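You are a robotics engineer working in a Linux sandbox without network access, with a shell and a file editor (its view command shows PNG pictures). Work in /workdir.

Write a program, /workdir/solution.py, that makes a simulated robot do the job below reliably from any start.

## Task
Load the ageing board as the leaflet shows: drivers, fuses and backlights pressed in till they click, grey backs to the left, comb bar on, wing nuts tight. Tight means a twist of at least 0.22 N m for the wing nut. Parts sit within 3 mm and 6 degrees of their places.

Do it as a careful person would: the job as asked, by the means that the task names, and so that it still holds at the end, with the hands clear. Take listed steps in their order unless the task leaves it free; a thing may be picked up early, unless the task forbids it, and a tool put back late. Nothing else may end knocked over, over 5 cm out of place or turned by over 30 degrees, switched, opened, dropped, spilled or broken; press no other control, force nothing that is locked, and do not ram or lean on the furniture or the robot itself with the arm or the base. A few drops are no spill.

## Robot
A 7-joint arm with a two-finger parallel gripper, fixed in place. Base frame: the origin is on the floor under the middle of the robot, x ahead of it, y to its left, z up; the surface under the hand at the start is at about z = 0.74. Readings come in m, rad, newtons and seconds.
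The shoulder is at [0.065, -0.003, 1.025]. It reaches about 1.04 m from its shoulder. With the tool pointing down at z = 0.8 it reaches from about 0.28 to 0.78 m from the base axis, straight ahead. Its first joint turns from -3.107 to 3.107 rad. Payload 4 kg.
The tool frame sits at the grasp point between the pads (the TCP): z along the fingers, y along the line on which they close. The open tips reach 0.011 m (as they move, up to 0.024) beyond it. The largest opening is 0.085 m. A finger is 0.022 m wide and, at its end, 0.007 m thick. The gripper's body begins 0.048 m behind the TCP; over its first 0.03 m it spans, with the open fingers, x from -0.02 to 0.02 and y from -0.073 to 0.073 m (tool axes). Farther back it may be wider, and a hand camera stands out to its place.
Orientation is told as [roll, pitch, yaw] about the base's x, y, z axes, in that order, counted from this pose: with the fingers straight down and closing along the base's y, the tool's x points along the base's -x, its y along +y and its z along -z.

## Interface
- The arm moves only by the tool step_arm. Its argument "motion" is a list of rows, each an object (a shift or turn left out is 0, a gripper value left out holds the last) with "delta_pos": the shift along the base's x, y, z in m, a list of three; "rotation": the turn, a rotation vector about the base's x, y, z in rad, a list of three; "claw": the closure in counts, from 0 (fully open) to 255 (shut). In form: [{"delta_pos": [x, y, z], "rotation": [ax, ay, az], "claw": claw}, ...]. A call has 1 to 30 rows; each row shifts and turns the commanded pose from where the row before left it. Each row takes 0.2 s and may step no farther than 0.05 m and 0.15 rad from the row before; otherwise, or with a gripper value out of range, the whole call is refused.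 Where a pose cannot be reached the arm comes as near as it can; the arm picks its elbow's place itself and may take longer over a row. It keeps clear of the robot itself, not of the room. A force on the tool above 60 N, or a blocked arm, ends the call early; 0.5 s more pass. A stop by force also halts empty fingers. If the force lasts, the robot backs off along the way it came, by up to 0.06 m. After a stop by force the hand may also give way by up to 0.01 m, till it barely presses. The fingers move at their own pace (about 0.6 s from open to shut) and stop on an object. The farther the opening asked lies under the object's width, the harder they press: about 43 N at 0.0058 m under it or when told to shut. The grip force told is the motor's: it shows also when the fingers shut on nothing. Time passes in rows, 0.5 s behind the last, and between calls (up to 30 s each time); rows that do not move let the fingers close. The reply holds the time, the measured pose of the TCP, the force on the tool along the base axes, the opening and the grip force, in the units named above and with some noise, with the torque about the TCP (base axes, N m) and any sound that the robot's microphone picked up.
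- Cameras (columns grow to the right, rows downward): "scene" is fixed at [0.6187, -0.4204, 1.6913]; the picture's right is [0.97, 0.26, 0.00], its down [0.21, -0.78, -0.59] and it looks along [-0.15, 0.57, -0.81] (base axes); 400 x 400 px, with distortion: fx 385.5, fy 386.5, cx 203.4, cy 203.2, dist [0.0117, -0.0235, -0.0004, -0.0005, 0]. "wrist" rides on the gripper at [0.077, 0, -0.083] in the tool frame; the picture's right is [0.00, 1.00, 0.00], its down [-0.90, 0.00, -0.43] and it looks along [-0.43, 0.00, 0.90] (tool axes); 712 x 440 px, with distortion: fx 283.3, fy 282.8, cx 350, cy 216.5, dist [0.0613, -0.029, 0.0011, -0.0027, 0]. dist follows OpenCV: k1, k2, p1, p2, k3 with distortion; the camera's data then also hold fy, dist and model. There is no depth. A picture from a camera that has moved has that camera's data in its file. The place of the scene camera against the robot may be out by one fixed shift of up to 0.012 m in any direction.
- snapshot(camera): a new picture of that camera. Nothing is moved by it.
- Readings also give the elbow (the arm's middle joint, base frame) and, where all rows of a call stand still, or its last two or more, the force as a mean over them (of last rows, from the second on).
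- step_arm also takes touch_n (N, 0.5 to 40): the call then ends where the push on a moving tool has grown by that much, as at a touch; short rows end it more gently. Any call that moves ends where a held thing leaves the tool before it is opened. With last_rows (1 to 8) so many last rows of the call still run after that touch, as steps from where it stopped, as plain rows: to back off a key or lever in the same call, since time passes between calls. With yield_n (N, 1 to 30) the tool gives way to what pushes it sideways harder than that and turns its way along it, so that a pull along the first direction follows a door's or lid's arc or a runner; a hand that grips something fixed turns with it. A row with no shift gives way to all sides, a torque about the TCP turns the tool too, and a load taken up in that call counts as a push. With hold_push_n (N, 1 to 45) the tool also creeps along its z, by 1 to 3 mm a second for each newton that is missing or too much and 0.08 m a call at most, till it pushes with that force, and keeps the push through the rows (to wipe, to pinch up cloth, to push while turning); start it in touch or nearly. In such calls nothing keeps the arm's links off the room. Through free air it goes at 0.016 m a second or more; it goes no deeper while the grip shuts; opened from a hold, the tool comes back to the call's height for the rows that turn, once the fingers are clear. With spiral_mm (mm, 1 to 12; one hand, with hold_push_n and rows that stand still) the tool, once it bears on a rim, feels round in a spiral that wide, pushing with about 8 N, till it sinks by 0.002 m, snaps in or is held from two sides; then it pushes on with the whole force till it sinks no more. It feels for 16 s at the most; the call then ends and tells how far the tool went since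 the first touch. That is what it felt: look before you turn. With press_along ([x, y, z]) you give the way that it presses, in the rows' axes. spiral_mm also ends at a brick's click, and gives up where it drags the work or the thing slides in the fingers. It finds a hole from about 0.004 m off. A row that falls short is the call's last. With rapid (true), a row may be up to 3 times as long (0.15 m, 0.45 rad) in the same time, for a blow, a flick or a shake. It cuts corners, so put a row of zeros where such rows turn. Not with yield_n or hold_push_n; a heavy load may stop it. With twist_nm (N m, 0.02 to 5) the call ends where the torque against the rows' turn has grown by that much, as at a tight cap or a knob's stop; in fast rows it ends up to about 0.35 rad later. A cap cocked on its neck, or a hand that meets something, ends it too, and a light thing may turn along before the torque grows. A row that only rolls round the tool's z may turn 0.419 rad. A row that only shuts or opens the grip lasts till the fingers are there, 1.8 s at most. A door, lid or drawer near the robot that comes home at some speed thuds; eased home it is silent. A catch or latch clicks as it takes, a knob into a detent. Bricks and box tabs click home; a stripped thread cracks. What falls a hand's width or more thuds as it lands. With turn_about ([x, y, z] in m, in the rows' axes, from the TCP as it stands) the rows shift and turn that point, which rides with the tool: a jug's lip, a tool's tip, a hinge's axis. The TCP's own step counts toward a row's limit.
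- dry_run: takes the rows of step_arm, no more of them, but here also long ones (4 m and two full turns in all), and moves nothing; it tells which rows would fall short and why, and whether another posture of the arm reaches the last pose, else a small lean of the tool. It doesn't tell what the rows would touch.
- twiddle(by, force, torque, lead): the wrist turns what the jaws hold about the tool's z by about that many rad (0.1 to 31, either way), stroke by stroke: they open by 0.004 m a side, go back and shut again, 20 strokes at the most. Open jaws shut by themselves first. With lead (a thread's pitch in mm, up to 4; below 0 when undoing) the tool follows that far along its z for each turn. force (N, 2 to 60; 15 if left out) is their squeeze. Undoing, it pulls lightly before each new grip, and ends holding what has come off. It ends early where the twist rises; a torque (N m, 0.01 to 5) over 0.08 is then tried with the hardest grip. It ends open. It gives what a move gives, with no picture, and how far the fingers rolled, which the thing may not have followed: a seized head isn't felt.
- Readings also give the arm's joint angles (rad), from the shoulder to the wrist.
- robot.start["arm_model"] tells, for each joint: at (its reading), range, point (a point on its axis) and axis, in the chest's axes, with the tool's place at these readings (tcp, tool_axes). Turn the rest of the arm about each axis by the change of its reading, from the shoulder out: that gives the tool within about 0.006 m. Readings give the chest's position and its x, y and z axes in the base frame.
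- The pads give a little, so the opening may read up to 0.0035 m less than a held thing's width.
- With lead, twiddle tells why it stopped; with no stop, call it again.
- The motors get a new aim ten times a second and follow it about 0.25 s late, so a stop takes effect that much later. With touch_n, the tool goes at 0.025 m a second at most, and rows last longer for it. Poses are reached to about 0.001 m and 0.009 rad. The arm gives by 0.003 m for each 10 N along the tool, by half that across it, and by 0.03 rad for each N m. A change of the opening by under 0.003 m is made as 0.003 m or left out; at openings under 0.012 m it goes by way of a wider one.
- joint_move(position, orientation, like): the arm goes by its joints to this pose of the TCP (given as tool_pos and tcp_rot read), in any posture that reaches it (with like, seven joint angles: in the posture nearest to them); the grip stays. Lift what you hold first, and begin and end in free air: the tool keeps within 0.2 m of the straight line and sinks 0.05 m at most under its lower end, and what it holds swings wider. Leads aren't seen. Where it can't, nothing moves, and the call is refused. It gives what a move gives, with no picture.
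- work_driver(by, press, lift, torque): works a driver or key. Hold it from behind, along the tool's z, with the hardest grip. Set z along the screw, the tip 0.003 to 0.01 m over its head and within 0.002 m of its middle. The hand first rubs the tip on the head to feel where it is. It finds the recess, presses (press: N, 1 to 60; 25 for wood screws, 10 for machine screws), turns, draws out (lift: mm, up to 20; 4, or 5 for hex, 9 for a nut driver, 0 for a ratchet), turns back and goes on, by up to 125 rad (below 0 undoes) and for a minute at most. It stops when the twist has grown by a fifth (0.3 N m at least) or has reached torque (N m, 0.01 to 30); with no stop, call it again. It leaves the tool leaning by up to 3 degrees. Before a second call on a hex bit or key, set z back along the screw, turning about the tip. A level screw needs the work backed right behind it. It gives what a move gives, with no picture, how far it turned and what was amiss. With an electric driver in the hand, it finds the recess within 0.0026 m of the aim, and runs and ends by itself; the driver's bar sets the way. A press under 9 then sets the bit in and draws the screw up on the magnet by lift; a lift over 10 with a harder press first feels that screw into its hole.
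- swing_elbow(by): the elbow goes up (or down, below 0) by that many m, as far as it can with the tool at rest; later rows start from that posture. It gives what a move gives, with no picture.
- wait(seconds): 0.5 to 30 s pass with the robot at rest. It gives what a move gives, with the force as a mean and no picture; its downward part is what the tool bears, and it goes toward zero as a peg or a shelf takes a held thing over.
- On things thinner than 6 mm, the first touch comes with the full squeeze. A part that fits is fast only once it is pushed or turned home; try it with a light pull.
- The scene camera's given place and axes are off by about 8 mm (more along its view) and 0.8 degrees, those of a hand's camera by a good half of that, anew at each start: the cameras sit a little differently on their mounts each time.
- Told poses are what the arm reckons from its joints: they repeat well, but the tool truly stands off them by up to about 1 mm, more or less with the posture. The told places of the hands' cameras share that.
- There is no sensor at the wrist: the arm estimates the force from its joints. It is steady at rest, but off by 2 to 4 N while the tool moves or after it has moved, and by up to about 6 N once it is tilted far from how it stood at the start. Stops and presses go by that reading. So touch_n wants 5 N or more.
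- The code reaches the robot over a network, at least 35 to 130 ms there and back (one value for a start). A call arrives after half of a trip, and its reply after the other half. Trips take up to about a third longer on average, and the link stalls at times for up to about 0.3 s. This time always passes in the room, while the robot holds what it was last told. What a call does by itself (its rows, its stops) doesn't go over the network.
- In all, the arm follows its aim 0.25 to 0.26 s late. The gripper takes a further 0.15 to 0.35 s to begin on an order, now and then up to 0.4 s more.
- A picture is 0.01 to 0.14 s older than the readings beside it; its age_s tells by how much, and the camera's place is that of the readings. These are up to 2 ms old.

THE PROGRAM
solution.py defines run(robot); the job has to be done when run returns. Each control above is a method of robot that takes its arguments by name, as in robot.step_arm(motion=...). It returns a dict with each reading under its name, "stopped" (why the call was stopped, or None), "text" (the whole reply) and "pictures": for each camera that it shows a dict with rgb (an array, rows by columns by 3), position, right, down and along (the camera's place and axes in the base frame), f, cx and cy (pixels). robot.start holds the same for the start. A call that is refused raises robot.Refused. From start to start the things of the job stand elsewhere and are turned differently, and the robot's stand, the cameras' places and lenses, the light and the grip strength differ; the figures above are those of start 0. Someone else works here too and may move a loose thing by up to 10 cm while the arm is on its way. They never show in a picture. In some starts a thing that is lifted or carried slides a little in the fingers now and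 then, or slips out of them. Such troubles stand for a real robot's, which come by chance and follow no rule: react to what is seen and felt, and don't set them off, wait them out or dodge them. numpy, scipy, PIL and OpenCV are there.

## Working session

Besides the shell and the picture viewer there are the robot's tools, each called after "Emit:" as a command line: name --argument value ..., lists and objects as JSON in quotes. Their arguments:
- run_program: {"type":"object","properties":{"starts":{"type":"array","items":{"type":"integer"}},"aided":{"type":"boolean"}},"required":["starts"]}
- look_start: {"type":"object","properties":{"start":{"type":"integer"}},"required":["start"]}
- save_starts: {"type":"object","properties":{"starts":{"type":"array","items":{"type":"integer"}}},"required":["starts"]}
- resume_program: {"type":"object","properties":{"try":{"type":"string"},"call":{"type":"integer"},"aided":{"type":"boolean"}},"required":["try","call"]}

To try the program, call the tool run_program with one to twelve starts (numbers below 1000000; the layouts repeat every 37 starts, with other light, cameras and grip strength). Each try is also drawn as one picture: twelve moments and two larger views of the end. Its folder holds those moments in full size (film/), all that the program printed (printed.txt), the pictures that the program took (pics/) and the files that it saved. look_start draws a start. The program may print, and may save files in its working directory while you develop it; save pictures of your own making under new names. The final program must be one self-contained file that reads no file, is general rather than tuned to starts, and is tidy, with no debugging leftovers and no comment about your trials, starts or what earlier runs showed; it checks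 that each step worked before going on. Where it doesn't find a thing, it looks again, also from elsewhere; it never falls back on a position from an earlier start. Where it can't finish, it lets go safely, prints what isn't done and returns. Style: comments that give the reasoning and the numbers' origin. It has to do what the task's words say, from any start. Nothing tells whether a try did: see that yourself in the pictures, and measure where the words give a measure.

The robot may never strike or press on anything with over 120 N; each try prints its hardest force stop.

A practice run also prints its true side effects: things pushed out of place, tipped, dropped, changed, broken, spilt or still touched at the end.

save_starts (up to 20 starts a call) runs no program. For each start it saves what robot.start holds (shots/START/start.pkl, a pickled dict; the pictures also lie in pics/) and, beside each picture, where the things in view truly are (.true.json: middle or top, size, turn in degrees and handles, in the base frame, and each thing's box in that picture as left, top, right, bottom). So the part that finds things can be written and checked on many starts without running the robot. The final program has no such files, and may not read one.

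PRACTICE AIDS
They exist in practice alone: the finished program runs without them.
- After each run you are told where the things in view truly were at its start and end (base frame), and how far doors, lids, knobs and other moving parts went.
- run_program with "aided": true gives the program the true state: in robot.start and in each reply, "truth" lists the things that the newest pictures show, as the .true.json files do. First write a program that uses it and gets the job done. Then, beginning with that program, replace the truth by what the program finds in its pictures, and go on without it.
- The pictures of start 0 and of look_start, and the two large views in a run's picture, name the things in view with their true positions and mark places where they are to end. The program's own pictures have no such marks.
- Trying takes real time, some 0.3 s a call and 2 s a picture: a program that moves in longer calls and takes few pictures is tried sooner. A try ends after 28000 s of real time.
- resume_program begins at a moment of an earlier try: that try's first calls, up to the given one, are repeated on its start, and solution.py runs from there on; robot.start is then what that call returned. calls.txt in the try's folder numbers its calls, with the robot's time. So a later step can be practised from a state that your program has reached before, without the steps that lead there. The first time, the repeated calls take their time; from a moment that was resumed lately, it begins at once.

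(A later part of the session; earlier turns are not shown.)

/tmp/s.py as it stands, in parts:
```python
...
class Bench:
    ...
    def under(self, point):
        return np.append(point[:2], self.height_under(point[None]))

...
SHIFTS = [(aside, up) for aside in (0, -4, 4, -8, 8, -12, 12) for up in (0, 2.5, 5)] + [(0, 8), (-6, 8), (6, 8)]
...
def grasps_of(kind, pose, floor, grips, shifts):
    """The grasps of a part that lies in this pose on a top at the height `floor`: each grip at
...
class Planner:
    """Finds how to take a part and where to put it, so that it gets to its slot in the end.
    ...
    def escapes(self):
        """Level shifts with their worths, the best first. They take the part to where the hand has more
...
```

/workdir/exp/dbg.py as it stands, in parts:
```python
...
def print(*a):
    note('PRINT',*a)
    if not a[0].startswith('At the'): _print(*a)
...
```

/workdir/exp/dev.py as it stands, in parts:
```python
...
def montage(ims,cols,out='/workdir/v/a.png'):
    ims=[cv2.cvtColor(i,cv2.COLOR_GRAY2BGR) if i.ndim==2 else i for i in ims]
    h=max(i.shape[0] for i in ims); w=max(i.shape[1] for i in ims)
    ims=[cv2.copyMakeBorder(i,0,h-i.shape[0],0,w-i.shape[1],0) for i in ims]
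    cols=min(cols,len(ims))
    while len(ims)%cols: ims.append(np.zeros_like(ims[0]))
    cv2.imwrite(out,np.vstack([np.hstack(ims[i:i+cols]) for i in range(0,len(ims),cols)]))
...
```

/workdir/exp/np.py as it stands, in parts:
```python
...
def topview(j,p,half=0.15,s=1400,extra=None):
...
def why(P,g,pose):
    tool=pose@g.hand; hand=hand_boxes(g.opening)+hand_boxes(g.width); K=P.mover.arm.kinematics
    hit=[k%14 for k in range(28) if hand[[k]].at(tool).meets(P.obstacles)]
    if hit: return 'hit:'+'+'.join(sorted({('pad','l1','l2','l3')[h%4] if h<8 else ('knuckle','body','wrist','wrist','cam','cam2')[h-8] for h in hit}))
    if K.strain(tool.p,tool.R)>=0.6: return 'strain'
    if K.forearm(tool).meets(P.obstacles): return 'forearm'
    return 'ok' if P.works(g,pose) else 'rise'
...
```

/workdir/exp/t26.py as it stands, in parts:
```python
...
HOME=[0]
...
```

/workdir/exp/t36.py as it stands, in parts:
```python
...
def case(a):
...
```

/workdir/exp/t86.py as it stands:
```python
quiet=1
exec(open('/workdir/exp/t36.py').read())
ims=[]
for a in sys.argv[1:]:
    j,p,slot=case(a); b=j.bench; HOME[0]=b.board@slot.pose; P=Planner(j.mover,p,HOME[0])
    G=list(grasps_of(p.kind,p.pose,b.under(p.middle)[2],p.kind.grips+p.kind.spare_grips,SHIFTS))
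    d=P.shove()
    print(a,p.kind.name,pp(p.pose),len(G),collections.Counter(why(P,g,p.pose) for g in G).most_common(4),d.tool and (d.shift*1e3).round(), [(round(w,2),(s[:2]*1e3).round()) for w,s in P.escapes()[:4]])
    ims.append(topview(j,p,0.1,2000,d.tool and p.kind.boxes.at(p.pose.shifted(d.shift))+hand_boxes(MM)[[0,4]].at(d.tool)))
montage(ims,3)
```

```bash
cd /workdir; python sm.py 059 | cut -c1-400; grep -h "touch_n': 8" runs/059_start*/log.txt | grep -v "^    #[0-9]* [1-9]{" | cut -c1-170
```

```text
## 059_start101 t 1982 unwinds 0 forcestops 0 
  white driver #99: NOPLAN NOPLAN NOPLAN NOPLAN SHOVE SHOVE SHOVE SHOVE x0.97 NOPLAN NOPLAN NOPLAN NOPLAN SHOVE SHOVE (w18 d10.7 30>30H) x0.69 NOPLAN NOPLAN SHOVE SHOVE x0.94 ...(w14 d11.0 -40>50H)
## 059_start71 t 2224 unwinds 0 forcestops 0 
  left wing nut #585: (w38 d4.0 20>-41s) SHOVE x x x x0.80 (w37 d3.7 -0>0s) x0.81 (w37 d3.5 0>63s) x0.78 (w38 d10.7 -0>-0H) 
  right wing nut #778: NOPLAN SHOVE x0.80 NOPLAN SHOVE x x x0.46 x0.35 x x0.80 (w38 d1.6 0r-17>62s) SHOVE x0.79 (w37 d3.5 0>-0s) x0.81 (w37 d3.6 -0>64s) x0.83 (w38 d5.0 0>-0H) 
    #103 17{'touch_n': 8} t=239 p=[947.  216.9 774.8] e=[1.1 0.6 0.7] er=[-0. -0. -0.] F=[ 1.2  2.5 -0.1] Tz=-0.41 w=0.0 
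    #149 30{'touch_n': 8} t=374 p=[933.3 197.6 770.7] e=[0.3 0.2 1.3] er=[-0.   0.1  0.1] F=[ 0.5  0.1 -1.4] Tz=-0.19 w=0.0 
    #150 29{'touch_n': 8} t=380 p=[933.2 162.5 770.3] e=[ 0.2 -0.5  0.9] er=[-0.   0.1  0.1] F=[-0.4  3.1  0.3] Tz=-0.46 w=0.0 
    #164 30{'touch_n': 8} t=422 p=[943.3 181.6 769.3] e=[ 0.1  1.6 -0.1] er=[-0.   0.1 -0.1] F=[-0.4  3.3  0.9] Tz=-0.51 w=0.0 
    #165 30{'touch_n': 8} t=429 p=[925.3 150.7 769.1] e=[-0.1  1.6 -0.3] er=[-0.   0.1 -0.1] F=[ 1.2  0.5 -0.1] Tz=-0.28 w=0.0 
    #166 30{'touch_n': 8} t=435 p=[907.8 122.1 769.9] e=[0.2 3.8 0.5] er=[0.1 0.1 0. ] F=[0.1 4.4 1.8] Tz=-0.44 w=0.0 
    #167 11{'touch_n': 8} t=438 p=[901.1 110.5 769.8] e=[0.  3.6 0.4] er=[-0.  0. -0.] F=[1.3 3.9 0.1] Tz=-0.37 w=0.0 
    #590 30{'touch_n': 8} t=1104 p=[699.6   3.6 778.9] e=[1.7 0.  0.3] er=[ 0.1 -0.   0.2] F=[ 0.2 -0.6 -0.6] Tz=-0.01 w=0.0 
    #591 30{'touch_n': 8} t=1110 p=[667.4  12.3 780.5] e=[ 3.9 -0.5  1.9] er=[ 0.  -0.3  0.1] F=[ 0.6 -2.   1.5] Tz=0.11 w=0.0 
    #592 30{'touch_n': 8} t=1114 p=[654.1  13.2 784.8] e=[25.1 -8.8  6.2] er=[-0.1 -0.3  0.1] F=[ 0.  -0.3  1.8] Tz=0.07 w=0.0 ['touch']
    #786 30{'touch_n': 8} t=1601 p=[ 798.1 -126.6  770.7] e=[0.1 0.4 0.3] er=[-0.2 -0.1  0. ] F=[-0.6 -0.3  1.3] Tz=0.18 w=0.0 
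    #802 30{'touch_n': 8} t=1638 p=[ 786.  -143.2  779.9] e=[2.1 0.2 2.4] er=[-0.1 -0.1  0.2] F=[ 3.  -1.   2.5] Tz=0.1 w=0.0 
    #803 30{'touch_n': 8} t=1644 p=[ 755.2 -125.7  776.9] e=[ 2.4 -0.3 -0.6] er=[-0.1  0.2  0.1] F=[1.2 0.  0.7] Tz=0.11 w=0.0 
    #804 30{'touch_n': 8} t=1651 p=[ 725.1 -107.2  777.1] e=[ 3.5  0.2 -0.4] er=[-0.1  0.2  0.1] F=[-0.5  1.1  1.3] Tz=0.1 w=0.0 
    #805 10{'touch_n': 8} t=1654 p=[ 715.  -101.5  777.4] e=[ 3.8 -0.1 -0.1] er=[-0.1  0.1  0.2] F=[1.3 1.3 1.5] Tz=0.06 w=0.0 
    #882 30{'touch_n': 8} t=1864 p=[ 791.8 -150.6  766.6] e=[ 1.4 -0.3  0. ] er=[ 0.  -0.  -0.1] F=[0.7 1.6 0.7] Tz=0.0 w=0.0 
    #883 29{'touch_n': 8} t=1870 p=[ 763.2 -133.3  768.6] e=[ 2.6 -0.2  2. ] er=[-0.1 -0.2  0. ] F=[ 2.  -1.9  1.7] Tz=0.12 w=0.0 
```

Emit:
run_program --starts '[61,62,63,65,66,67,68,69,70,109]'

```text
start 61: the program ran to its end; ended at 1631 s after 819 calls; force stops 0; side effects: none; picture: runs/060_start61/film.png
truly, at the start (base frame, m): blue comb bar middle [0.333, 0.163, 0.747], turned 131.0 degrees; silver spacer tube middle [0.79, 0.062, 0.785], turned -45.0 degrees; silver spacer tube middle [0.846, 0.005, 0.785], turned -45.0 degrees; white plug-in backlight middle [0.317, 0.418, 0.786], turned -45.0 degrees; white plug-in backlight middle [0.326, 0.515, 0.786], turned -45.0 degrees; white plug-in backlight middle [0.312, 0.317, 0.786], turned -45.0 degrees; green plug-in backlight middle [0.22, 0.409, 0.786], turned -45.0 degrees; green plug-in backlight middle [0.418, 0.423, 0.786], turned -45.0 degrees; green plug-in backlight middle [0.271, 0.464, 0.786], turned -45.0 degrees; orange plug-in backlight middle [0.372, 0.469, 0.786], turned -45.0 degrees; orange plug-in backlight middle [0.365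, 0.37, 0.786], turned -45.0 degrees; orange plug-in backlight middle [0.266, 0.363, 0.786], turned -45.0 degrees; green driver block middle [0.52, 0.085, 0.747], turned -63.0 degrees; orange driver block middle [0.686, -0.065, 0.751], turned 56.0 degrees; white driver block middle [0.648, -0.156, 0.747], turned -112.0 degrees; purple fuse middle [0.703, -0.004, 0.757], turned -45.0 degrees
truly, at the end (base frame, m): blue comb bar middle [0.572, 0.217, 0.851], turned 135.0 degrees; silver spacer tube middle [0.473, 0.317, 0.803], turned -50.0 degrees; silver spacer tube middle [0.67, 0.118, 0.803], turned -38.0 degrees; white plug-in backlight middle [0.516, 0.272, 0.807], turned -45.0 degrees; white plug-in backlight middle [0.534, 0.254, 0.806], turned -45.0 degrees; white plug-in backlight middle [0.498, 0.291, 0.806], turned -45.0 degrees; green plug-in backlight middle [0.571, 0.217, 0.806], turned -45.0 degrees; green plug-in backlight middle [0.553, 0.236, 0.806], turned -45.0 degrees; green plug-in backlight middle [0.589, 0.199, 0.806], turned -45.0 degrees; orange plug-in backlight middle [0.645, 0.144, 0.806], turned -45.0 degrees; orange plug-in backlight middle [0.608, 0.181, 0.806], turned -45.0 degrees; orange plug-in backlight middle [0.626, 0.162, 0.806], turned -45.0 degrees; green driver block middle [0.52, 0.19, 0.779], turned -45.0 degrees; orange driver block middle [0.575, 0.135, 0.779], turned -45.0 degrees; white driver block middle [0.465, 0.245, 0.779], turned -45.0 degrees; purple fuse middle [0.49, 0.22, 0.775], turned -45.0 degrees
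The board is loaded.

start 62: the program ran to its end; ended at 1710 s after 829 calls; force stops 0; side effects: none; picture: runs/060_start62/film.png
truly, at the start (base frame, m): blue comb bar middle [0.306, 0.013, 0.747], turned 97.0 degrees; silver spacer tube middle [0.552, -0.365, 0.785], turned -90.0 degrees; silver spacer tube middle [0.552, -0.445, 0.785], turned -90.0 degrees; white plug-in backlight middle [0.47, 0.221, 0.786], turned -90.0 degrees; white plug-in backlight middle [0.545, 0.284, 0.786], turned -90.0 degrees; white plug-in backlight middle [0.395, 0.154, 0.786], turned -90.0 degrees; green plug-in backlight middle [0.395, 0.284, 0.786], turned -90.0 degrees; green plug-in backlight middle [0.545, 0.154, 0.786], turned -90.0 degrees; green plug-in backlight middle [0.47, 0.286, 0.786], turned -90.0 degrees; orange plug-in backlight middle [0.545, 0.219, 0.786], turned -90.0 degrees; orange plug-in backlight middle [0.47, 0.154, 0.786], turned -90.0 degrees; orange plug-in backlight middle [0.395, 0.219, 0.786], turned -90.0 degrees; green driver block middle [0.337, -0.214, 0.747], turned 67.0 degrees; orange driver block middle [0.59, -0.236, 0.747], turned 86.0 degrees; white driver block middle [0.31, -0.423, 0.747], turned -165.0 degrees; purple fuse middle [0.445, -0.35, 0.757], turned -90.0 degrees
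truly, at the end (base frame, m): blue comb bar middle [0.508, -0.101, 0.851], turned -90.0 degrees; silver spacer tube middle [0.507, 0.04, 0.803], turned -90.0 degrees; silver spacer tube middle [0.507, -0.24, 0.803], turned -120.0 degrees; white plug-in backlight middle [0.508, -0.022, 0.806], turned -90.0 degrees; white plug-in backlight middle [0.508, -0.048, 0.806], turned -90.0 degrees; white plug-in backlight middle [0.507, 0.004, 0.807], turned -90.0 degrees; green plug-in backlight middle [0.507, -0.1, 0.806], turned -90.0 degrees; green plug-in backlight middle [0.507, -0.074, 0.806], turned -90.0 degrees; green plug-in backlight middle [0.508, -0.126, 0.807], turned -90.0 degrees; orange plug-in backlight middle [0.508, -0.204, 0.807], turned -90.0 degrees; orange plug-in backlight middle [0.508, -0.152, 0.806], turned -90.0 degrees; orange plug-in backlight middle [0.507, -0.178, 0.806], turned -90.0 degrees; green driver block middle [0.452, -0.083, 0.779], turned -90.0 degrees; orange driver block middle [0.452, -0.161, 0.779], turned -90.0 degrees; white driver block middle [0.452, -0.005, 0.779], turned -90.0 degrees; purple fuse middle [0.452, -0.041, 0.775], turned 90.0 degrees
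The board is loaded.

start 63: the program ran to its end; ended at 1809 s after 930 calls; force stops 0; side effects: none; picture: runs/060_start63/film.png
truly, at the start (base frame, m): blue comb bar middle [0.353, 0.206, 0.747], turned -45.0 degrees; silver spacer tube middle [0.754, 0.168, 0.785], turned -45.0 degrees; silver spacer tube middle [0.811, 0.111, 0.785], turned -45.0 degrees; white plug-in backlight middle [0.282, 0.524, 0.786], turned -45.0 degrees; white plug-in backlight middle [0.291, 0.621, 0.786], turned -45.0 degrees; white plug-in backlight middle [0.277, 0.423, 0.786], turned -45.0 degrees; green plug-in backlight middle [0.185, 0.515, 0.786], turned -45.0 degrees; green plug-in backlight middle [0.383, 0.529, 0.786], turned -45.0 degrees; green plug-in backlight middle [0.236, 0.57, 0.786], turned -45.0 degrees; orange plug-in backlight middle [0.337, 0.575, 0.786], turned -45.0 degrees; orange plug-in backlight middle [0.33, 0.476, 0.786], turned -45.0 degrees; orange plug-in backlight middle [0.231, 0.469, 0.786], turned -45.0 degrees; green driver block middle [0.418, 0.237, 0.747], turned -96.0 degrees; orange driver block middle [0.79, 0.241, 0.747], turned -92.0 degrees; white driver block middle [0.856, 0.29, 0.747], turned -128.0 degrees; purple fuse middle [0.668, 0.102, 0.757], turned -45.0 degrees
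truly, at the end (base frame, m): blue comb bar middle [0.536, 0.324, 0.851], turned -45.0 degrees; silver spacer tube middle [0.437, 0.423, 0.803], turned -43.0 degrees; silver spacer tube middle [0.635, 0.225, 0.803], turned -75.0 degrees; white plug-in backlight middle [0.48, 0.379, 0.806], turned -45.0 degrees; white plug-in backlight middle [0.499, 0.36, 0.806], turned -45.0 degrees; white plug-in backlight middle [0.462, 0.397, 0.806], turned -45.0 degrees; green plug-in backlight middle [0.536, 0.323, 0.806], turned -45.0 degrees; green plug-in backlight middle [0.517, 0.342, 0.806], turned -45.0 degrees; green plug-in backlight middle [0.554, 0.305, 0.806], turned -45.0 degrees; orange plug-in backlight middle [0.609, 0.25, 0.806], turned -45.0 degrees; orange plug-in backlight middle [0.572, 0.287, 0.806], turned -45.0 degrees; orange plug-in backlight middle [0.591, 0.268, 0.806], turned -45.0 degrees; green driver block middle [0.484, 0.296, 0.779], turned -45.0 degrees; orange driver block middle [0.54, 0.241, 0.779], turned -45.0 degrees; white driver block middle [0.429, 0.351, 0.779], turned -45.0 degrees; purple fuse middle [0.455, 0.326, 0.775], turned -45.0 degrees
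The board is loaded.

start 65: the program ran to its end; ended at 1845 s after 912 calls; force stops 0; side effects: none; picture: runs/060_start65/film.png
truly, at the start (base frame, m): blue comb bar middle [0.444, 0.162, 0.747], turned -69.0 degrees; silver spacer tube middle [0.79, 0.132, 0.785], turned -45.0 degrees; silver spacer tube middle [0.846, 0.076, 0.785], turned -45.0 degrees; white plug-in backlight middle [0.317, 0.489, 0.786], turned -45.0 degrees; white plug-in backlight middle [0.326, 0.586, 0.786], turned -45.0 degrees; white plug-in backlight middle [0.312, 0.388, 0.786], turned -45.0 degrees; green plug-in backlight middle [0.22, 0.48, 0.786], turned -45.0 degrees; green plug-in backlight middle [0.418, 0.494, 0.786], turned -45.0 degrees; green plug-in backlight middle [0.271, 0.535, 0.786], turned -45.0 degrees; orange plug-in backlight middle [0.372, 0.54, 0.786], turned -45.0 degrees; orange plug-in backlight middle [0.365, 0.441, 0.786], turned -45.0 degrees; orange plug-in backlight middle [0.266, 0.434, 0.786], turned -45.0 degrees; green driver block middle [0.773, 0.213, 0.747], turned 122.0 degrees; orange driver block middle [0.724, 0.184, 0.747], turned 51.0 degrees; white driver block middle [0.681, -0.025, 0.75], turned -109.0 degrees; purple fuse middle [0.703, 0.067, 0.757], turned -45.0 degrees
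truly, at the end (base frame, m): blue comb bar middle [0.571, 0.288, 0.851], turned 135.0 degrees; silver spacer tube middle [0.472, 0.388, 0.803], turned -41.0 degrees; silver spacer tube middle [0.67, 0.19, 0.803], turned -105.0 degrees; white plug-in backlight middle [0.516, 0.343, 0.806], turned -45.0 degrees; white plug-in backlight middle [0.534, 0.325, 0.806], turned -45.0 degrees; white plug-in backlight middle [0.497, 0.362, 0.806], turned -45.0 degrees; green plug-in backlight middle [0.571, 0.289, 0.806], turned -45.0 degrees; green plug-in backlight middle [0.553, 0.307, 0.807], turned -45.0 degrees; green plug-in backlight middle [0.589, 0.27, 0.807], turned -45.0 degrees; orange plug-in backlight middle [0.645, 0.215, 0.806], turned -45.0 degrees; orange plug-in backlight middle [0.608, 0.251, 0.806], turned -45.0 degrees; orange plug-in backlight middle [0.626, 0.233, 0.806], turned -45.0 degrees; green driver block middle [0.52, 0.261, 0.779], turned -45.0 degrees; orange driver block middle [0.575, 0.206, 0.779], turned -45.0 degrees; white driver block middle [0.465, 0.316, 0.779], turned 135.0 degrees; purple fuse middle [0.49, 0.291, 0.775], turned -45.0 degrees
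The board is loaded.

start 66: the program ran to its end; ended at 1962 s after 935 calls; force stops 0; side effects: none; picture: runs/060_start66/film.png
truly, at the start (base frame, m): blue comb bar middle [0.444, 0.157, 0.747], turned -57.0 degrees; silver spacer tube middle [0.719, 0.203, 0.785], turned -45.0 degrees; silver spacer tube middle [0.776, 0.146, 0.785], turned -45.0 degrees; white plug-in backlight middle [0.247, 0.559, 0.786], turned -45.0 degrees; white plug-in backlight middle [0.255, 0.657, 0.786], turned -45.0 degrees; white plug-in backlight middle [0.241, 0.459, 0.786], turned -45.0 degrees; green plug-in backlight middle [0.149, 0.551, 0.786], turned -45.0 degrees; green plug-in backlight middle [0.347, 0.565, 0.786], turned -45.0 degrees; green plug-in backlight middle [0.201, 0.605, 0.786], turned -45.0 degrees; orange plug-in backlight middle [0.301, 0.611, 0.786], turned -45.0 degrees; orange plug-in backlight middle [0.294, 0.512, 0.786], turned -45.0 degrees; orange plug-in backlight middle [0.195, 0.505, 0.786], turned -45.0 degrees; green driver block middle [0.692, 0.132, 0.753], turned -45.0 degrees; orange driver block middle [0.619, 0.358, 0.747], turned 34.0 degrees; white driver block middle [0.759, 0.225, 0.749], turned -109.0 degrees; purple fuse middle [0.633, 0.138, 0.757], turned -45.0 degrees
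truly, at the end (base frame, m): blue comb bar middle [0.501, 0.359, 0.851], turned -45.0 degrees; silver spacer tube middle [0.402, 0.458, 0.803], turned -41.0 degrees; silver spacer tube middle [0.6, 0.261, 0.803], turned -75.0 degrees; white plug-in backlight middle [0.446, 0.415, 0.806], turned -45.0 degrees; white plug-in backlight middle [0.464, 0.396, 0.806], turned -45.0 degrees; white plug-in backlight middle [0.427, 0.432, 0.806], turned -45.0 degrees; green plug-in backlight middle [0.5, 0.359, 0.806], turned -45.0 degrees; green plug-in backlight middle [0.482, 0.377, 0.806], turned -45.0 degrees; green plug-in backlight middle [0.519, 0.341, 0.806], turned -45.0 degrees; orange plug-in backlight middle [0.574, 0.285, 0.806], turned -45.0 degrees; orange plug-in backlight middle [0.537, 0.322, 0.806], turned -45.0 degrees; orange plug-in backlight middle [0.555, 0.304, 0.806], turned -45.0 degrees; green driver block middle [0.449, 0.332, 0.779], turned -45.0 degrees; orange driver block middle [0.504, 0.276, 0.779], turned -45.0 degrees; white driver block middle [0.394, 0.387, 0.779], turned -45.0 degrees; purple fuse middle [0.419, 0.361, 0.775], turned 135.0 degrees
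The board is loaded.

start 67: the program ran to its end; ended at 1755 s after 894 calls; force stops 0; side effects: none; picture: runs/060_start67/film.png
truly, at the start (base frame, m): blue comb bar middle [0.39, 0.323, 0.747], turned -55.0 degrees; silver spacer tube middle [0.754, 0.238, 0.785], turned -45.0 degrees; silver spacer tube middle [0.811, 0.182, 0.785], turned -45.0 degrees; white plug-in backlight middle [0.282, 0.595, 0.786], turned -45.0 degrees; white plug-in backlight middle [0.291, 0.692, 0.786], turned -45.0 degrees; white plug-in backlight middle [0.277, 0.494, 0.786], turned -45.0 degrees; green plug-in backlight middle [0.185, 0.586, 0.786], turned -45.0 degrees; green plug-in backlight middle [0.383, 0.6, 0.786], turned -45.0 degrees; green plug-in backlight middle [0.236, 0.641, 0.786], turned -45.0 degrees; orange plug-in backlight middle [0.337, 0.646, 0.786], turned -45.0 degrees; orange plug-in backlight middle [0.33, 0.547, 0.786], turned -45.0 degrees; orange plug-in backlight middle [0.231, 0.54, 0.786], turned -45.0 degrees; green driver block middle [0.593, 0.073, 0.747], turned 133.0 degrees; orange driver block middle [0.719, 0.381, 0.747], turned -128.0 degrees; white driver block middle [0.818, 0.035, 0.747], turned 6.0 degrees; purple fuse middle [0.668, 0.173, 0.757], turned -45.0 degrees
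truly, at the end (base frame, m): blue comb bar middle [0.536, 0.395, 0.851], turned 135.0 degrees; silver spacer tube middle [0.438, 0.493, 0.803], turned -45.0 degrees; silver spacer tube middle [0.636, 0.296, 0.803], turned -45.0 degrees; white plug-in backlight middle [0.481, 0.45, 0.806], turned -45.0 degrees; white plug-in backlight middle [0.499, 0.431, 0.806], turned -45.0 degrees; white plug-in backlight middle [0.462, 0.468, 0.806], turned -45.0 degrees; green plug-in backlight middle [0.535, 0.394, 0.806], turned -45.0 degrees; green plug-in backlight middle [0.518, 0.413, 0.806], turned -45.0 degrees; green plug-in backlight middle [0.554, 0.376, 0.806], turned -45.0 degrees; orange plug-in backlight middle [0.609, 0.321, 0.806], turned -45.0 degrees; orange plug-in backlight middle [0.572, 0.357, 0.806], turned -45.0 degrees; orange plug-in backlight middle [0.591, 0.339, 0.806], turned -45.0 degrees; green driver block middle [0.484, 0.367, 0.779], turned -45.0 degrees; orange driver block middle [0.54, 0.312, 0.779], turned 135.0 degrees; white driver block middle [0.429, 0.422, 0.779], turned 135.0 degrees; purple fuse middle [0.455, 0.397, 0.775], turned 135.0 degrees
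The board is loaded.

start 68: the program ran to its end; ended at 1842 s after 910 calls; force stops 0; side effects: none; picture: runs/060_start68/film.png
truly, at the start (base frame, m): blue comb bar middle [0.313, 0.211, 0.747], turned -45.0 degrees; silver spacer tube middle [0.719, 0.132, 0.785], turned -45.0 degrees; silver spacer tube middle [0.776, 0.076, 0.785], turned -45.0 degrees; white plug-in backlight middle [0.247, 0.489, 0.786], turned -45.0 degrees; white plug-in backlight middle [0.255, 0.586, 0.786], turned -45.0 degrees; white plug-in backlight middle [0.241, 0.388, 0.786], turned -45.0 degrees; green plug-in backlight middle [0.149, 0.48, 0.786], turned -45.0 degrees; green plug-in backlight middle [0.347, 0.494, 0.786], turned -45.0 degrees; green plug-in backlight middle [0.201, 0.535, 0.786], turned -45.0 degrees; orange plug-in backlight middle [0.301, 0.54, 0.786], turned -45.0 degrees; orange plug-in backlight middle [0.294, 0.441, 0.786], turned -45.0 degrees; orange plug-in backlight middle [0.195, 0.434, 0.786], turned -45.0 degrees; green driver block middle [0.818, 0.193, 0.747], turned -69.0 degrees; orange driver block middle [0.635, -0.115, 0.747], turned -175.0 degrees; white driver block middle [0.492, 0.116, 0.747], turned -16.0 degrees; purple fuse middle [0.633, 0.067, 0.757], turned -45.0 degrees
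truly, at the end (base frame, m): blue comb bar middle [0.501, 0.288, 0.851], turned -45.0 degrees; silver spacer tube middle [0.402, 0.388, 0.803], turned -45.0 degrees; silver spacer tube middle [0.6, 0.19, 0.803], turned -75.0 degrees; white plug-in backlight middle [0.445, 0.343, 0.806], turned -45.0 degrees; white plug-in backlight middle [0.464, 0.325, 0.807], turned -46.0 degrees; white plug-in backlight middle [0.427, 0.362, 0.806], turned -45.0 degrees; green plug-in backlight middle [0.5, 0.288, 0.806], turned -45.0 degrees; green plug-in backlight middle [0.482, 0.306, 0.806], turned -45.0 degrees; green plug-in backlight middle [0.519, 0.27, 0.806], turned -45.0 degrees; orange plug-in backlight middle [0.574, 0.215, 0.806], turned -45.0 degrees; orange plug-in backlight middle [0.537, 0.251, 0.806], turned -45.0 degrees; orange plug-in backlight middle [0.556, 0.233, 0.806], turned -45.0 degrees; green driver block middle [0.449, 0.261, 0.779], turned -45.0 degrees; orange driver block middle [0.504, 0.206, 0.779], turned -45.0 degrees; white driver block middle [0.394, 0.316, 0.779], turned -45.0 degrees; purple fuse middle [0.419, 0.291, 0.775], turned -45.0 degrees
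The board is loaded.

start 69: the program ran to its end; ended at 2199 s after 709 calls; force stops 0; side effects: none; picture: runs/060_start69/film.png
truly, at the start (base frame, m): blue comb bar middle [0.368, -0.01, 0.747], turned -100.0 degrees; silver spacer tube middle [0.552, -0.315, 0.785], turned -90.0 degrees; silver spacer tube middle [0.552, -0.395, 0.785], turned -90.0 degrees; white plug-in backlight middle [0.47, 0.271, 0.786], turned -90.0 degrees; white plug-in backlight middle [0.545, 0.334, 0.786], turned -90.0 degrees; white plug-in backlight middle [0.395, 0.204, 0.786], turned -90.0 degrees; green plug-in backlight middle [0.395, 0.334, 0.786], turned -90.0 degrees; green plug-in backlight middle [0.545, 0.204, 0.786], turned -90.0 degrees; green plug-in backlight middle [0.47, 0.336, 0.786], turned -90.0 degrees; orange plug-in backlight middle [0.545, 0.269, 0.786], turned -90.0 degrees; orange plug-in backlight middle [0.47, 0.204, 0.786], turned -90.0 degrees; orange plug-in backlight middle [0.395, 0.269, 0.786], turned -90.0 degrees; green driver block middle [0.291, -0.254, 0.747], turned -149.0 degrees; orange driver block middle [0.602, -0.138, 0.747], turned 3.0 degrees; white driver block middle [0.366, -0.313, 0.75], turned 154.0 degrees; purple fuse middle [0.445, -0.3, 0.757], turned -90.0 degrees
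truly, at the end (base frame, m): blue comb bar middle [0.368, -0.01, 0.747], turned -100.0 degrees; silver spacer tube middle [0.519, -0.579, 0.781], turned -150.0 degrees; silver spacer tube middle [0.359, -0.599, 0.781], turned -150.0 degrees; white plug-in backlight middle [0.47, 0.271, 0.786], turned -90.0 degrees; white plug-in backlight middle [0.545, 0.334, 0.786], turned -90.0 degrees; white plug-in backlight middle [0.395, 0.204, 0.786], turned -90.0 degrees; green plug-in backlight middle [0.395, 0.334, 0.786], turned -90.0 degrees; green plug-in backlight middle [0.545, 0.204, 0.786], turned -90.0 degrees; green plug-in backlight middle [0.47, 0.336, 0.786], turned -90.0 degrees; orange plug-in backlight middle [0.545, 0.269, 0.786], turned -90.0 degrees; orange plug-in backlight middle [0.47, 0.204, 0.786], turned -90.0 degrees; orange plug-in backlight middle [0.395, 0.269, 0.786], turned -90.0 degrees; green driver block middle [0.452, -0.033, 0.779], turned -90.0 degrees; orange driver block middle [0.452, -0.111, 0.779], turned -90.0 degrees; white driver block middle [0.452, 0.045, 0.779], turned 90.0 degrees; purple fuse middle [0.388, -0.199, 0.742], turned -142.0 degrees
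Stopped: the fuse of the white zone could not be fitted.
Not done: fuse of the white zone, white backlight 1, white backlight 2, white backlight 3, green backlight 1, green backlight 2, green backlight 3, orange backlight 1, orange backlight 2, orange backlight 3, left spacer tube, right spacer tube, comb bar, left wing nut, right wing nut

start 70: the program ran to its end; ended at 1813 s after 897 calls; force stops 0; side effects: none; picture: runs/060_start70/film.png
truly, at the start (base frame, m): blue comb bar middle [0.386, 0.269, 0.747], turned -63.0 degrees; silver spacer tube middle [0.754, 0.238, 0.785], turned -45.0 degrees; silver spacer tube middle [0.811, 0.182, 0.785], turned -45.0 degrees; white plug-in backlight middle [0.282, 0.595, 0.786], turned -45.0 degrees; white plug-in backlight middle [0.291, 0.692, 0.786], turned -45.0 degrees; white plug-in backlight middle [0.277, 0.494, 0.786], turned -45.0 degrees; green plug-in backlight middle [0.185, 0.586, 0.786], turned -45.0 degrees; green plug-in backlight middle [0.383, 0.6, 0.786], turned -45.0 degrees; green plug-in backlight middle [0.236, 0.641, 0.786], turned -45.0 degrees; orange plug-in backlight middle [0.337, 0.646, 0.786], turned -45.0 degrees; orange plug-in backlight middle [0.33, 0.547, 0.786], turned -45.0 degrees; orange plug-in backlight middle [0.231, 0.54, 0.786], turned -45.0 degrees; green driver block middle [0.542, 0.163, 0.747], turned -166.0 degrees; orange driver block middle [0.664, 0.016, 0.747], turned -41.0 degrees; white driver block middle [0.587, 0.148, 0.749], turned 59.0 degrees; purple fuse middle [0.668, 0.173, 0.757], turned -45.0 degrees
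truly, at the end (base frame, m): blue comb bar middle [0.536, 0.395, 0.851], turned 135.0 degrees; silver spacer tube middle [0.437, 0.494, 0.803], turned -45.0 degrees; silver spacer tube middle [0.635, 0.296, 0.803], turned -75.0 degrees; white plug-in backlight middle [0.481, 0.449, 0.807], turned -45.0 degrees; white plug-in backlight middle [0.499, 0.431, 0.806], turned -45.0 degrees; white plug-in backlight middle [0.463, 0.468, 0.806], turned -45.0 degrees; green plug-in backlight middle [0.536, 0.395, 0.806], turned -45.0 degrees; green plug-in backlight middle [0.518, 0.413, 0.806], turned -45.0 degrees; green plug-in backlight middle [0.554, 0.376, 0.806], turned -45.0 degrees; orange plug-in backlight middle [0.609, 0.321, 0.807], turned -45.0 degrees; orange plug-in backlight middle [0.572, 0.357, 0.806], turned -45.0 degrees; orange plug-in backlight middle [0.591, 0.339, 0.806], turned -45.0 degrees; green driver block middle [0.484, 0.367, 0.779], turned 135.0 degrees; orange driver block middle [0.54, 0.312, 0.779], turned -45.0 degrees; white driver block middle [0.429, 0.422, 0.779], turned 135.0 degrees; purple fuse middle [0.455, 0.397, 0.775], turned 135.0 degrees
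The board is loaded.

start 109: the program ran to its end; ended at 1688 s after 831 calls; force stops 0; side effects: none; picture: runs/060_start109/film.png
truly, at the start (base frame, m): blue comb bar middle [0.258, 0.349, 0.747], turned 126.0 degrees; silver spacer tube middle [0.613, 0.309, 0.785], turned -45.0 degrees; silver spacer tube middle [0.67, 0.252, 0.785], turned -45.0 degrees; white plug-in backlight middle [0.141, 0.665, 0.786], turned -45.0 degrees; white plug-in backlight middle [0.149, 0.763, 0.786], turned -45.0 degrees; white plug-in backlight middle [0.135, 0.565, 0.786], turned -45.0 degrees; green plug-in backlight middle [0.043, 0.657, 0.786], turned -45.0 degrees; green plug-in backlight middle [0.241, 0.671, 0.786], turned -45.0 degrees; green plug-in backlight middle [0.095, 0.711, 0.786], turned -45.0 degrees; orange plug-in backlight middle [0.195, 0.717, 0.786], turned -45.0 degrees; orange plug-in backlight middle [0.188, 0.618, 0.786], turned -45.0 degrees; orange plug-in backlight middle [0.089, 0.611, 0.786], turned -45.0 degrees; green driver block middle [0.717, 0.378, 0.747], turned 3.0 degrees; orange driver block middle [0.375, 0.191, 0.747], turned -85.0 degrees; white driver block middle [0.6, 0.36, 0.751], turned 136.0 degrees; purple fuse middle [0.527, 0.244, 0.757], turned -45.0 degrees
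truly, at the end (base frame, m): blue comb bar middle [0.394, 0.466, 0.851], turned 135.0 degrees; silver spacer tube middle [0.295, 0.564, 0.803], turned -15.0 degrees; silver spacer tube middle [0.493, 0.366, 0.803], turned -45.0 degrees; white plug-in backlight middle [0.339, 0.52, 0.807], turned -45.0 degrees; white plug-in backlight middle [0.357, 0.502, 0.806], turned -45.0 degrees; white plug-in backlight middle [0.321, 0.538, 0.806], turned -45.0 degrees; green plug-in backlight middle [0.394, 0.465, 0.807], turned -45.0 degrees; green plug-in backlight middle [0.376, 0.483, 0.806], turned -45.0 degrees; green plug-in backlight middle [0.413, 0.447, 0.806], turned -45.0 degrees; orange plug-in backlight middle [0.468, 0.392, 0.806], turned -45.0 degrees; orange plug-in backlight middle [0.432, 0.429, 0.806], turned -45.0 degrees; orange plug-in backlight middle [0.449, 0.41, 0.806], turned -45.0 degrees; green driver block middle [0.343, 0.438, 0.779], turned -45.0 degrees; orange driver block middle [0.398, 0.383, 0.779], turned -45.0 degrees; white driver block middle [0.288, 0.493, 0.779], turned -45.0 degrees; purple fuse middle [0.313, 0.467, 0.775], turned 135.0 degrees
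The board is loaded.
```

```bash
cd /workdir; python sm.py 060 | cut -c1-300; awk '/^== fuse of the white/{f=1} f' runs/060_start69/log.txt | grep -E "^  (drag|ENTER|plan|!!|blocker \[)|picture|^==" | awk '/picture/{n=$1; next} {print n, $0}' | cut -c1-170 | uniq -w 30 | head -90
```

```text
## 060_start109 t 1688 unwinds 0 forcestops 0 
## 060_start61 t 1631 unwinds 0 forcestops 0 
  left spacer tube #493: (w18 d10.7 15>15H) slip#499 x0.81 (w18 d10.7 15>15H) 
  right wing nut #692: (w38 d2.5 0>62s) SHOVE x0.88 (w37 d3.6 0>63s) slip#714 x0.80 (w38 d9.1 -0>-0H) 
## 060_start62 t 1710 unwinds 0 forcestops 0 
  left wing nut #525: (w38 d4.4 -0>62s) SHOVE x0.79 NOPLAN SHOVE x0.73 (w37 d4.2 -0>64s) x0.83 (w38 d10.7 0>-0H) 
  right wing nut #691: NOPLAN SHOVE x0.72 (w38 d3.9 -40>20s) x0.78 (w38 d10.7 -0>-0H) 
## 060_start63 t 1809 unwinds 0 forcestops 0 
  orange driver #219: NOPLAN (w24 d10.4 15>15s) (w18 d11.0 10>10H) x0.62 (w24 d10.4 15>15s) x0.96 (w24 d5.7 65>-25H) 
## 060_start65 t 1845 unwinds 0 forcestops 0 
  orange driver #191: NOPLAN (w24 d11.0 0>0s) (w18 d10.7 15>15H) x0.56 x x0.38 x0.70 (w24 d11.0 0>0s) x0.97 (w24 d5.3 65>-25H) 
  left wing nut #625: (w38 d5.6 -30>32s) !is not where it was#626 x0.75 (w38 d2.8 -10>-10s) x0.81 (w38 d10.7 0>-0H) 
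  right wing nut #747: (w38 d7.6 -15>47s) !is not where it was#751 x0.78 (w37 d3.2 -5>58s) !is not in the fingers as i#763 x0.83 (w38 d5.6 -10>-10s) x0.86 (w38 d4.3 55>-38s) x0.82 (w38 d10.7 0>-0H) 
## 060_start66 t 1962 unwinds 0 forcestops 0 
  white driver #89: NOPLAN (w22 d3.5 -25>57s) (w18 d10.9 5>5H) x0.71 (w22 d6.0 -20>62s) x0.96 (w14 d11.0 0>-0s) x0.91 (w14 d11.0 50>-40H) 
  left wing nut #635: (w38 d3.3 -20>11s) SHOVE x0.80 (w38 d5.1 5>5s) x0.85 (w38 d4.3 55>-38s) x0.86 (w38 d10.7 0>-0H) 
## 060_start67 t 1755 unwinds 0 forcestops 0 
## 060_start68 t 1842 unwinds 0 forcestops 0 
  orange card 3 #479: (w3 d10.9 -0>-0H) slip#485 x0.81 (w3 d10.6 5>5H) 
  left wing nut #579: (w38 d6.7 20>-11s) x0.87 (w38 d3.2 55>-38s) slip#623 x0.81 NOPLAN SHOVE x0.77 (w38 d4.2 -40>53s) x0.78 (w38 d10.7 -0>-0H) 
## 060_start69 t 2199 unwinds 0 forcestops 0 
  fuse white zone #204: (w5 d9.2 -5>-5H) slip#214 x0.78 NOPLAN NOPLAN NOPLAN NOPLAN SHOVE SHOVE SHOVE SHOVE x0.70 NOPLAN NOPLAN NOPLAN NOPLAN noshove noshove noshove noshove x0.70 NOPLAN ...FAILED
  fuse white zone #576: x0.70 NOPLAN noshove x0.74 NOPLAN noshove x0.69 NOPLAN SHOVE x0.66 NOPLAN noshove x0.72 NOPLAN noshove x0.71 NOPLAN noshove x0.72 NOPLAN noshove x0.72 ...FAILED
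## 060_start70 t 1813 unwinds 0 forcestops 0 
 == fuse of the white zone
   plan fuse w=5/15 d=9.2 yaw -56 lean -5 roll 0 -> HOME yaw 89 lean -5 at [452.   9. 764.] tilt 0 (0.3s)
#209   !! Mover.go: Trouble('a move was stopped: stopped in row 7: the held thing left the tool; the commanded pose is now the measured one')
#209   !! Job.line_up: Trouble('a move was stopped: stopped in row 7: the held thing left the tool; the commanded pose is now the measured one')
#209   !! Job.insert: Trouble('a move was stopped: stopped in row 7: the held thing left the tool; the commanded pose is now the measured one')
#223   ENTER purple fuse [ 399.1 -221.   742.2] [-168.1    0.    90. ] (0.0s)
#223   plan NONE [ 399.1 -221.   742.2] [-168.1    0.    90. ] (1.0s)
#223   drag ('[ 410.1 -233.7  764.9] [-60.   0. 180.]', array([-10.,  17.,   0.]), np.float64(-0.24)) (5.6s)
#243   ENTER purple fuse [ 393.6 -208.2  741.7] [-144.7   -7.8   82.4] (0.0s)
#243   plan NONE [ 393.6 -208.2  741.7] [-144.7   -7.8   82.4] (1.1s)
#243   drag None (46.3s)
#243   drag None (43.8s)
#243   drag None (39.1s)
#243   drag None (47.9s)
#256   ENTER purple fuse [ 393.7 -208.3  741.8] [-145.    -5.2   84.3] (0.0s)
#256   plan NONE [ 393.7 -208.3  741.8] [-145.    -5.2   84.3] (0.7s)
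#256   drag ('[ 386.2 -176.6  771.2] [-116.7  -34.6  169.4]', array([ 17., -10.,   0.]), np.float64(-0.71)) (43.3s)
#282   ENTER purple fuse [ 394.3 -209.9  742.2] [-149.1    0.    90. ] (0.0s)
#282   plan NONE [ 394.3 -209.9  742.2] [-149.1    0.    90. ] (0.6s)
#282   drag ('[ 409.7 -219.6  764.9] [-30.   0. 180.]', array([-10.,   6.,   0.]), np.float64(-0.82)) (19.9s)
#297   ENTER purple fuse [ 394.1 -205.7  743.6] [-136.9  -10.5   89.3] (0.0s)
#297   plan NONE [ 394.1 -205.7  743.6] [-136.9  -10.5   89.3] (1.2s)
#297   drag ('[ 385.4 -175.   771.5] [-116.7  -34.6  169.4]', array([ 17., -10.,   0.]), np.float64(-1.74)) (65.6s)
#323   ENTER purple fuse [ 393.4 -205.6  742.2] [ 41.  -0. -90.] (0.0s)
#323   plan NONE [ 393.4 -205.6  742.2] [ 41.  -0. -90.] (0.6s)
#323   drag None (15.7s)
#323   drag None (19.8s)
#323   drag None (21.7s)
#323   drag None (16.2s)
#330   ENTER purple fuse [ 393.3 -205.6  741.6] [ 41.6   4.3 -83.2] (0.0s)
#330   plan NONE [ 393.3 -205.6  741.6] [ 41.6   4.3 -83.2] (0.5s)
#330   drag None (30.9s)
#330   drag None (37.3s)
#330   drag None (27.3s)
#330   drag None (30.3s)
#337   ENTER purple fuse [ 393.4 -205.6  741.9] [ 41.5   4.6 -83.1] (0.0s)
#337   plan NONE [ 393.4 -205.6  741.9] [ 41.5   4.6 -83.1] (0.9s)
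#337   drag None (37.1s)
#337   drag None (37.0s)
#337   drag None (31.7s)
#337   drag None (44.5s)
#350   ENTER purple fuse [ 393.7 -205.6  742.8] [ 43.9  11.2 -84.9] (0.0s)
#350   plan NONE [ 393.7 -205.6  742.8] [ 43.9  11.2 -84.9] (1.2s)
#350   drag ('[ 384.2 -174.4  771.1] [-116.7  -34.6  169.4]', array([ 17., -10.,   0.]), np.float64(-2.74)) (43.5s)
#350   blocker [ 552.2 -314.9  744.8] [-90.1   0.   -0. ] (125.9s)
#350   plan spacer tube w=18/28 d=10.7 yaw 30 lean 15 roll -0 -> HOME yaw -12 lean 15 at [ 520. -580.  740.] tilt 0 (0.3s)
#376   ENTER white spacer tube [ 518.9 -579.3  739.7] [-149.6    0.    -0. ] (0.0s)
#376   plan NONE [ 393.7 -205.6  742.8] [ 43.9  11.2 -84.9] (0.8s)
#376   drag ('[ 384.2 -174.4  771.1] [-116.7  -34.6  169.4]', array([ 17., -10.,   0.]), np.float64(-2.71)) (37.1s)
#402   ENTER purple fuse [ 393.2 -205.5  742.4] [-137.8   -7.9   83.1] (0.0s)
#402   plan NONE [ 393.2 -205.5  742.4] [-137.8   -7.9   83.1] (1.4s)
#402   drag ('[ 378.8 -175.9  771.4] [-101.7  -34.6  169.4]', array([19., -5.,  0.]), np.float64(-3.5)) (53.2s)
#427   ENTER purple fuse [ 394.2 -207.   742.8] [-138.7   -7.4   87.8] (0.0s)
#427   plan NONE [ 394.2 -207.   742.8] [-138.7   -7.4   87.8] (1.0s)
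#427   drag ('[ 385.8 -176.1  771.4] [-116.7  -34.6  169.4]', array([ 17., -10.,   0.]), np.float64(-4.61)) (33.4s)
#453   ENTER purple fuse [ 394.  -206.8  742.7] [-139.2   -6.6   88. ] (0.0s)
#453   plan NONE [ 394.  -206.8  742.7] [-139.2   -6.6   88. ] (0.9s)
#453   drag ('[ 385.7 -175.8  771.3] [-116.7  -34.6  169.4]', array([ 17., -10.,   0.]), np.float64(-5.58)) (35.0s)
#453   blocker [ 552.1 -394.9  744.8] [-90.1   0.   -0. ] (30.9s)
#453   plan spacer tube w=18/28 d=10.9 yaw 36 lean 0 roll -0 -> HOME yaw -1 lean 0 at [ 360. -600.  740.] tilt 0 (0.3s)
#478   ENTER white spacer tube [ 359.5 -598.5  739.7] [63. -0. -0.] (0.0s)
#478   plan NONE [ 394.  -206.8  742.7] [-139.2   -6.6   88. ] (0.7s)
#478   drag ('[ 385.7 -175.8  771.3] [-116.7  -34.6  169.4]', array([ 17., -10.,   0.]), np.float64(-5.57)) (35.6s)
#504   ENTER purple fuse [ 393.9 -206.9  742.2] [-140.9    0.    90. ] (0.0s)
#504   plan NONE [ 393.9 -206.9  742.2] [-140.9    0.    90. ] (1.0s)
#504   drag None (18.4s)
#521   ENTER purple fuse [ 393.9 -206.9  742.2] [-140.9    0.    90. ] (0.0s)
#521   plan NONE [ 393.9 -206.9  742.2] [-140.9    0.    90. ] (0.4s)
#521   drag None (18.9s)
#534   ENTER purple fuse [ 393.8 -207.   742.2] [-141.   -0.   90.] (0.0s)
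#534   plan NONE [ 393.8 -207.   742.2] [-141.   -0.   90.] (0.4s)
#534   drag None (16.5s)
#534 == fuse of the green zone
#534   plan fuse w=5/15 d=5.0 yaw -52 lean 0 roll 0 -> HOME yaw -81 lean 0 at [452. -69. 764.] tilt 0 (4.3s)
#557 == fuse of the orange zone
#557   plan fuse w=5/15 d=9.2 yaw -47 lean -5 roll 0 -> HOME yaw -72 lean -5 at [ 452. -147.  764.] tilt 0 (0.3s)
#575 == fuse of the white zone
#588   ENTER purple fuse [ 393.9 -206.8  742.2] [-140.6   -0.    90. ] (0.0s)
#588   plan NONE [ 393.9 -206.8  742.2] [-140.6   -0.    90. ] (0.5s)
#588   drag None (20.6s)
#602   ENTER purple fuse [ 393.9 -206.9  742.2] [-140.6   -0.    90. ] (0.0s)
#602   plan NONE [ 393.9 -206.9  742.2] [-140.6   -0.    90. ] (0.6s)
#602   drag None (14.0s)
#615   ENTER purple fuse [ 393.7 -206.8  741.8] [-139.9   -4.7   84.6] (0.0s)
#615   plan NONE [ 393.7 -206.8  741.8] [-139.9   -4.7   84.6] (0.5s)
#615   drag ('[ 385.5 -175.7  771.2] [-116.7  -34.6  169.4]', array([ 17., -10.,   0.]), np.float64(-6.52)) (41.3s)
#641   ENTER purple fuse [ 394.  -207.   742.2] [ 39.2  -0.  -90. ] (0.0s)
#641   plan NONE [ 394.  -207.   742.2] [ 39.2  -0.  -90. ] (0.4s)
#641   drag None (19.1s)
#654   ENTER purple fuse [ 394.  -207.2  742.2] [ 39.2  -0.  -90. ] (0.0s)
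```

```bash
cd /workdir && sed -i 's/topview(j,p,0.1,2000/topview(j,p,float(os.environ.get("W",0.1)),200\/float(os.environ.get("W",0.1))/' exp/t86.py && cat > /tmp/t.py <<'EOF'
quiet=1
exec(open('/workdir/exp/t36.py').read())
ims=[]
for a,W in (('060s69:223',0.25),('060s69:223',0.07),('060s69:243',0.07)):
    j,p,slot=case(a); b=j.bench; HOME[0]=b.board@slot.pose; P=Planner(j.mover,p,HOME[0])
    G=list(grasps_of(p.kind,p.pose,b.under(p.middle)[2],p.kind.grips+p.kind.spare_grips,SHIFTS))
    if W<0.1: print(a,len(G),collections.Counter(why(P,g,p.pose) for g in G).most_common(4), [(round(float(w),2),(s[:2]*1e3).round().tolist()) for w,s in P.escapes()[:40]])
    ims.append(topview(j,p,W,200/W))
montage(ims,3)
EOF
python /tmp/t.py
```

```text
060s69:223 276 [('hit:l1+l2+pad', 239), ('hit:cam+l1+l2+pad', 14), ('hit:body+l1+l2+l3+pad', 11), ('hit:body+knuckle+l1+l2+l3+pad+wrist', 5)] [(0.53, [-85.0, -85.0]), (0.12, [-49.0, -49.0]), (-0.09, [28.0, -28.0]), (-0.15, [0.0, 120.0]), (-0.19, [0.0, 70.0]), (-0.23, [-10.0, 17.0]), (-0.23, [10.0, -39.0]), (-0.24, [61.0, -35.0]), (-0.24, [-20.0, -35.0]), (-0.31, [35.0, -20.0]), (-0.32, [-18.0, 68.0]), (-0.33, [20.0, -35.0]), (-0.33, [-10.0, 39.0]), (-0.34, [-0.0, -20.0]), (-0.34, [14.0, -14.0]), (-0.34, [-29.0, -49.0]), (-0.34, [-10.0, -39.0]), (-0.34, [-20.0, 35.0]), (-0.35, [-0.0, -40.0]), (-0.37, [-13.0, 13.0]), (-0.37, [-5.0, 19.0]), (-0.38, [-28.0, -28.0]), (-0.39, [29.0, -49.0]), (-0.41, [13.0, -49.0]), (-0.42, [23.0, -6.0]), (-0.42, [83.0, -48.0]), (-0.42, [21.0, 12.0]), (-0.43, [-0.0, -48.0]), (-0.43, [17.0, 10.0]), (-0.43, [17.0, -10.0]), (-0.43, [-34.0, -58.0]), (-0.43, [5.0, 19.0]), (-0.44, [19.0, 5.0]), (-0.44, [20.0, 0.0]), (-0.45, [14.0, 14.0]), (-0.45, [0.0, 40.0]), (-0.45, [10.0, -17.0]), (-0.45, [-13.0, -49.0]), (-0.45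, [20.0, 5.0]), (-0.46, [-20.0, 20.0])]
060s69:243 448 [('hit:l1+l2+pad', 298), ('hit:l1+pad', 56), ('hit:l1+l2+l3+pad', 28), ('hit:cam+l1+l2+pad', 21)] [(-0.14, [10.0, -39.0]), (-0.23, [20.0, -35.0]), (-0.23, [28.0, -28.0]), (-0.24, [61.0, -35.0]), (-0.26, [-0.0, -40.0]), (-0.29, [49.0, -49.0]), (-0.3, [0.0, 70.0]), (-0.34, [-20.0, 35.0]), (-0.36, [104.0, -60.0]), (-0.36, [0.0, 20.0]), (-0.4, [18.0, 68.0]), (-0.41, [-28.0, 28.0]), (-0.41, [36.0, -62.0]), (-0.42, [16.0, -61.0]), (-0.42, [20.0, 0.0]), (-0.42, [35.0, -61.0]), (-0.43, [-0.0, -63.0]), (-0.44, [10.0, 39.0]), (-0.44, [35.0, -20.0]), (-0.45, [19.0, -5.0]), (-0.45, [10.0, 17.0]), (-0.45, [31.0, 116.0]), (-0.47, [5.0, 19.0]), (-0.47, [-14.0, 14.0]), (-0.47, [10.0, -17.0]), (-0.47, [62.0, -62.0]), (-0.48, [-10.0, 17.0]), (-0.49, [32.0, 55.0]), (-0.49, [32.0, 32.0]), (-0.49, [28.0, 28.0]), (-0.5, [31.0, 18.0]), (-0.5, [-24.0, 42.0]), (-0.51, [-17.0, 10.0]), (-0.51, [0.0, 120.0]), (-0.51, [-34.0, 34.0]), (-0.51, [41.0, -71.0]), (-0.52, [-0.0, -73.0]), (-0.52, [20.0, 35.0]), (-0.52, [-0.0, -70.0]), (-0.53, [19.0, -71.0])]
```

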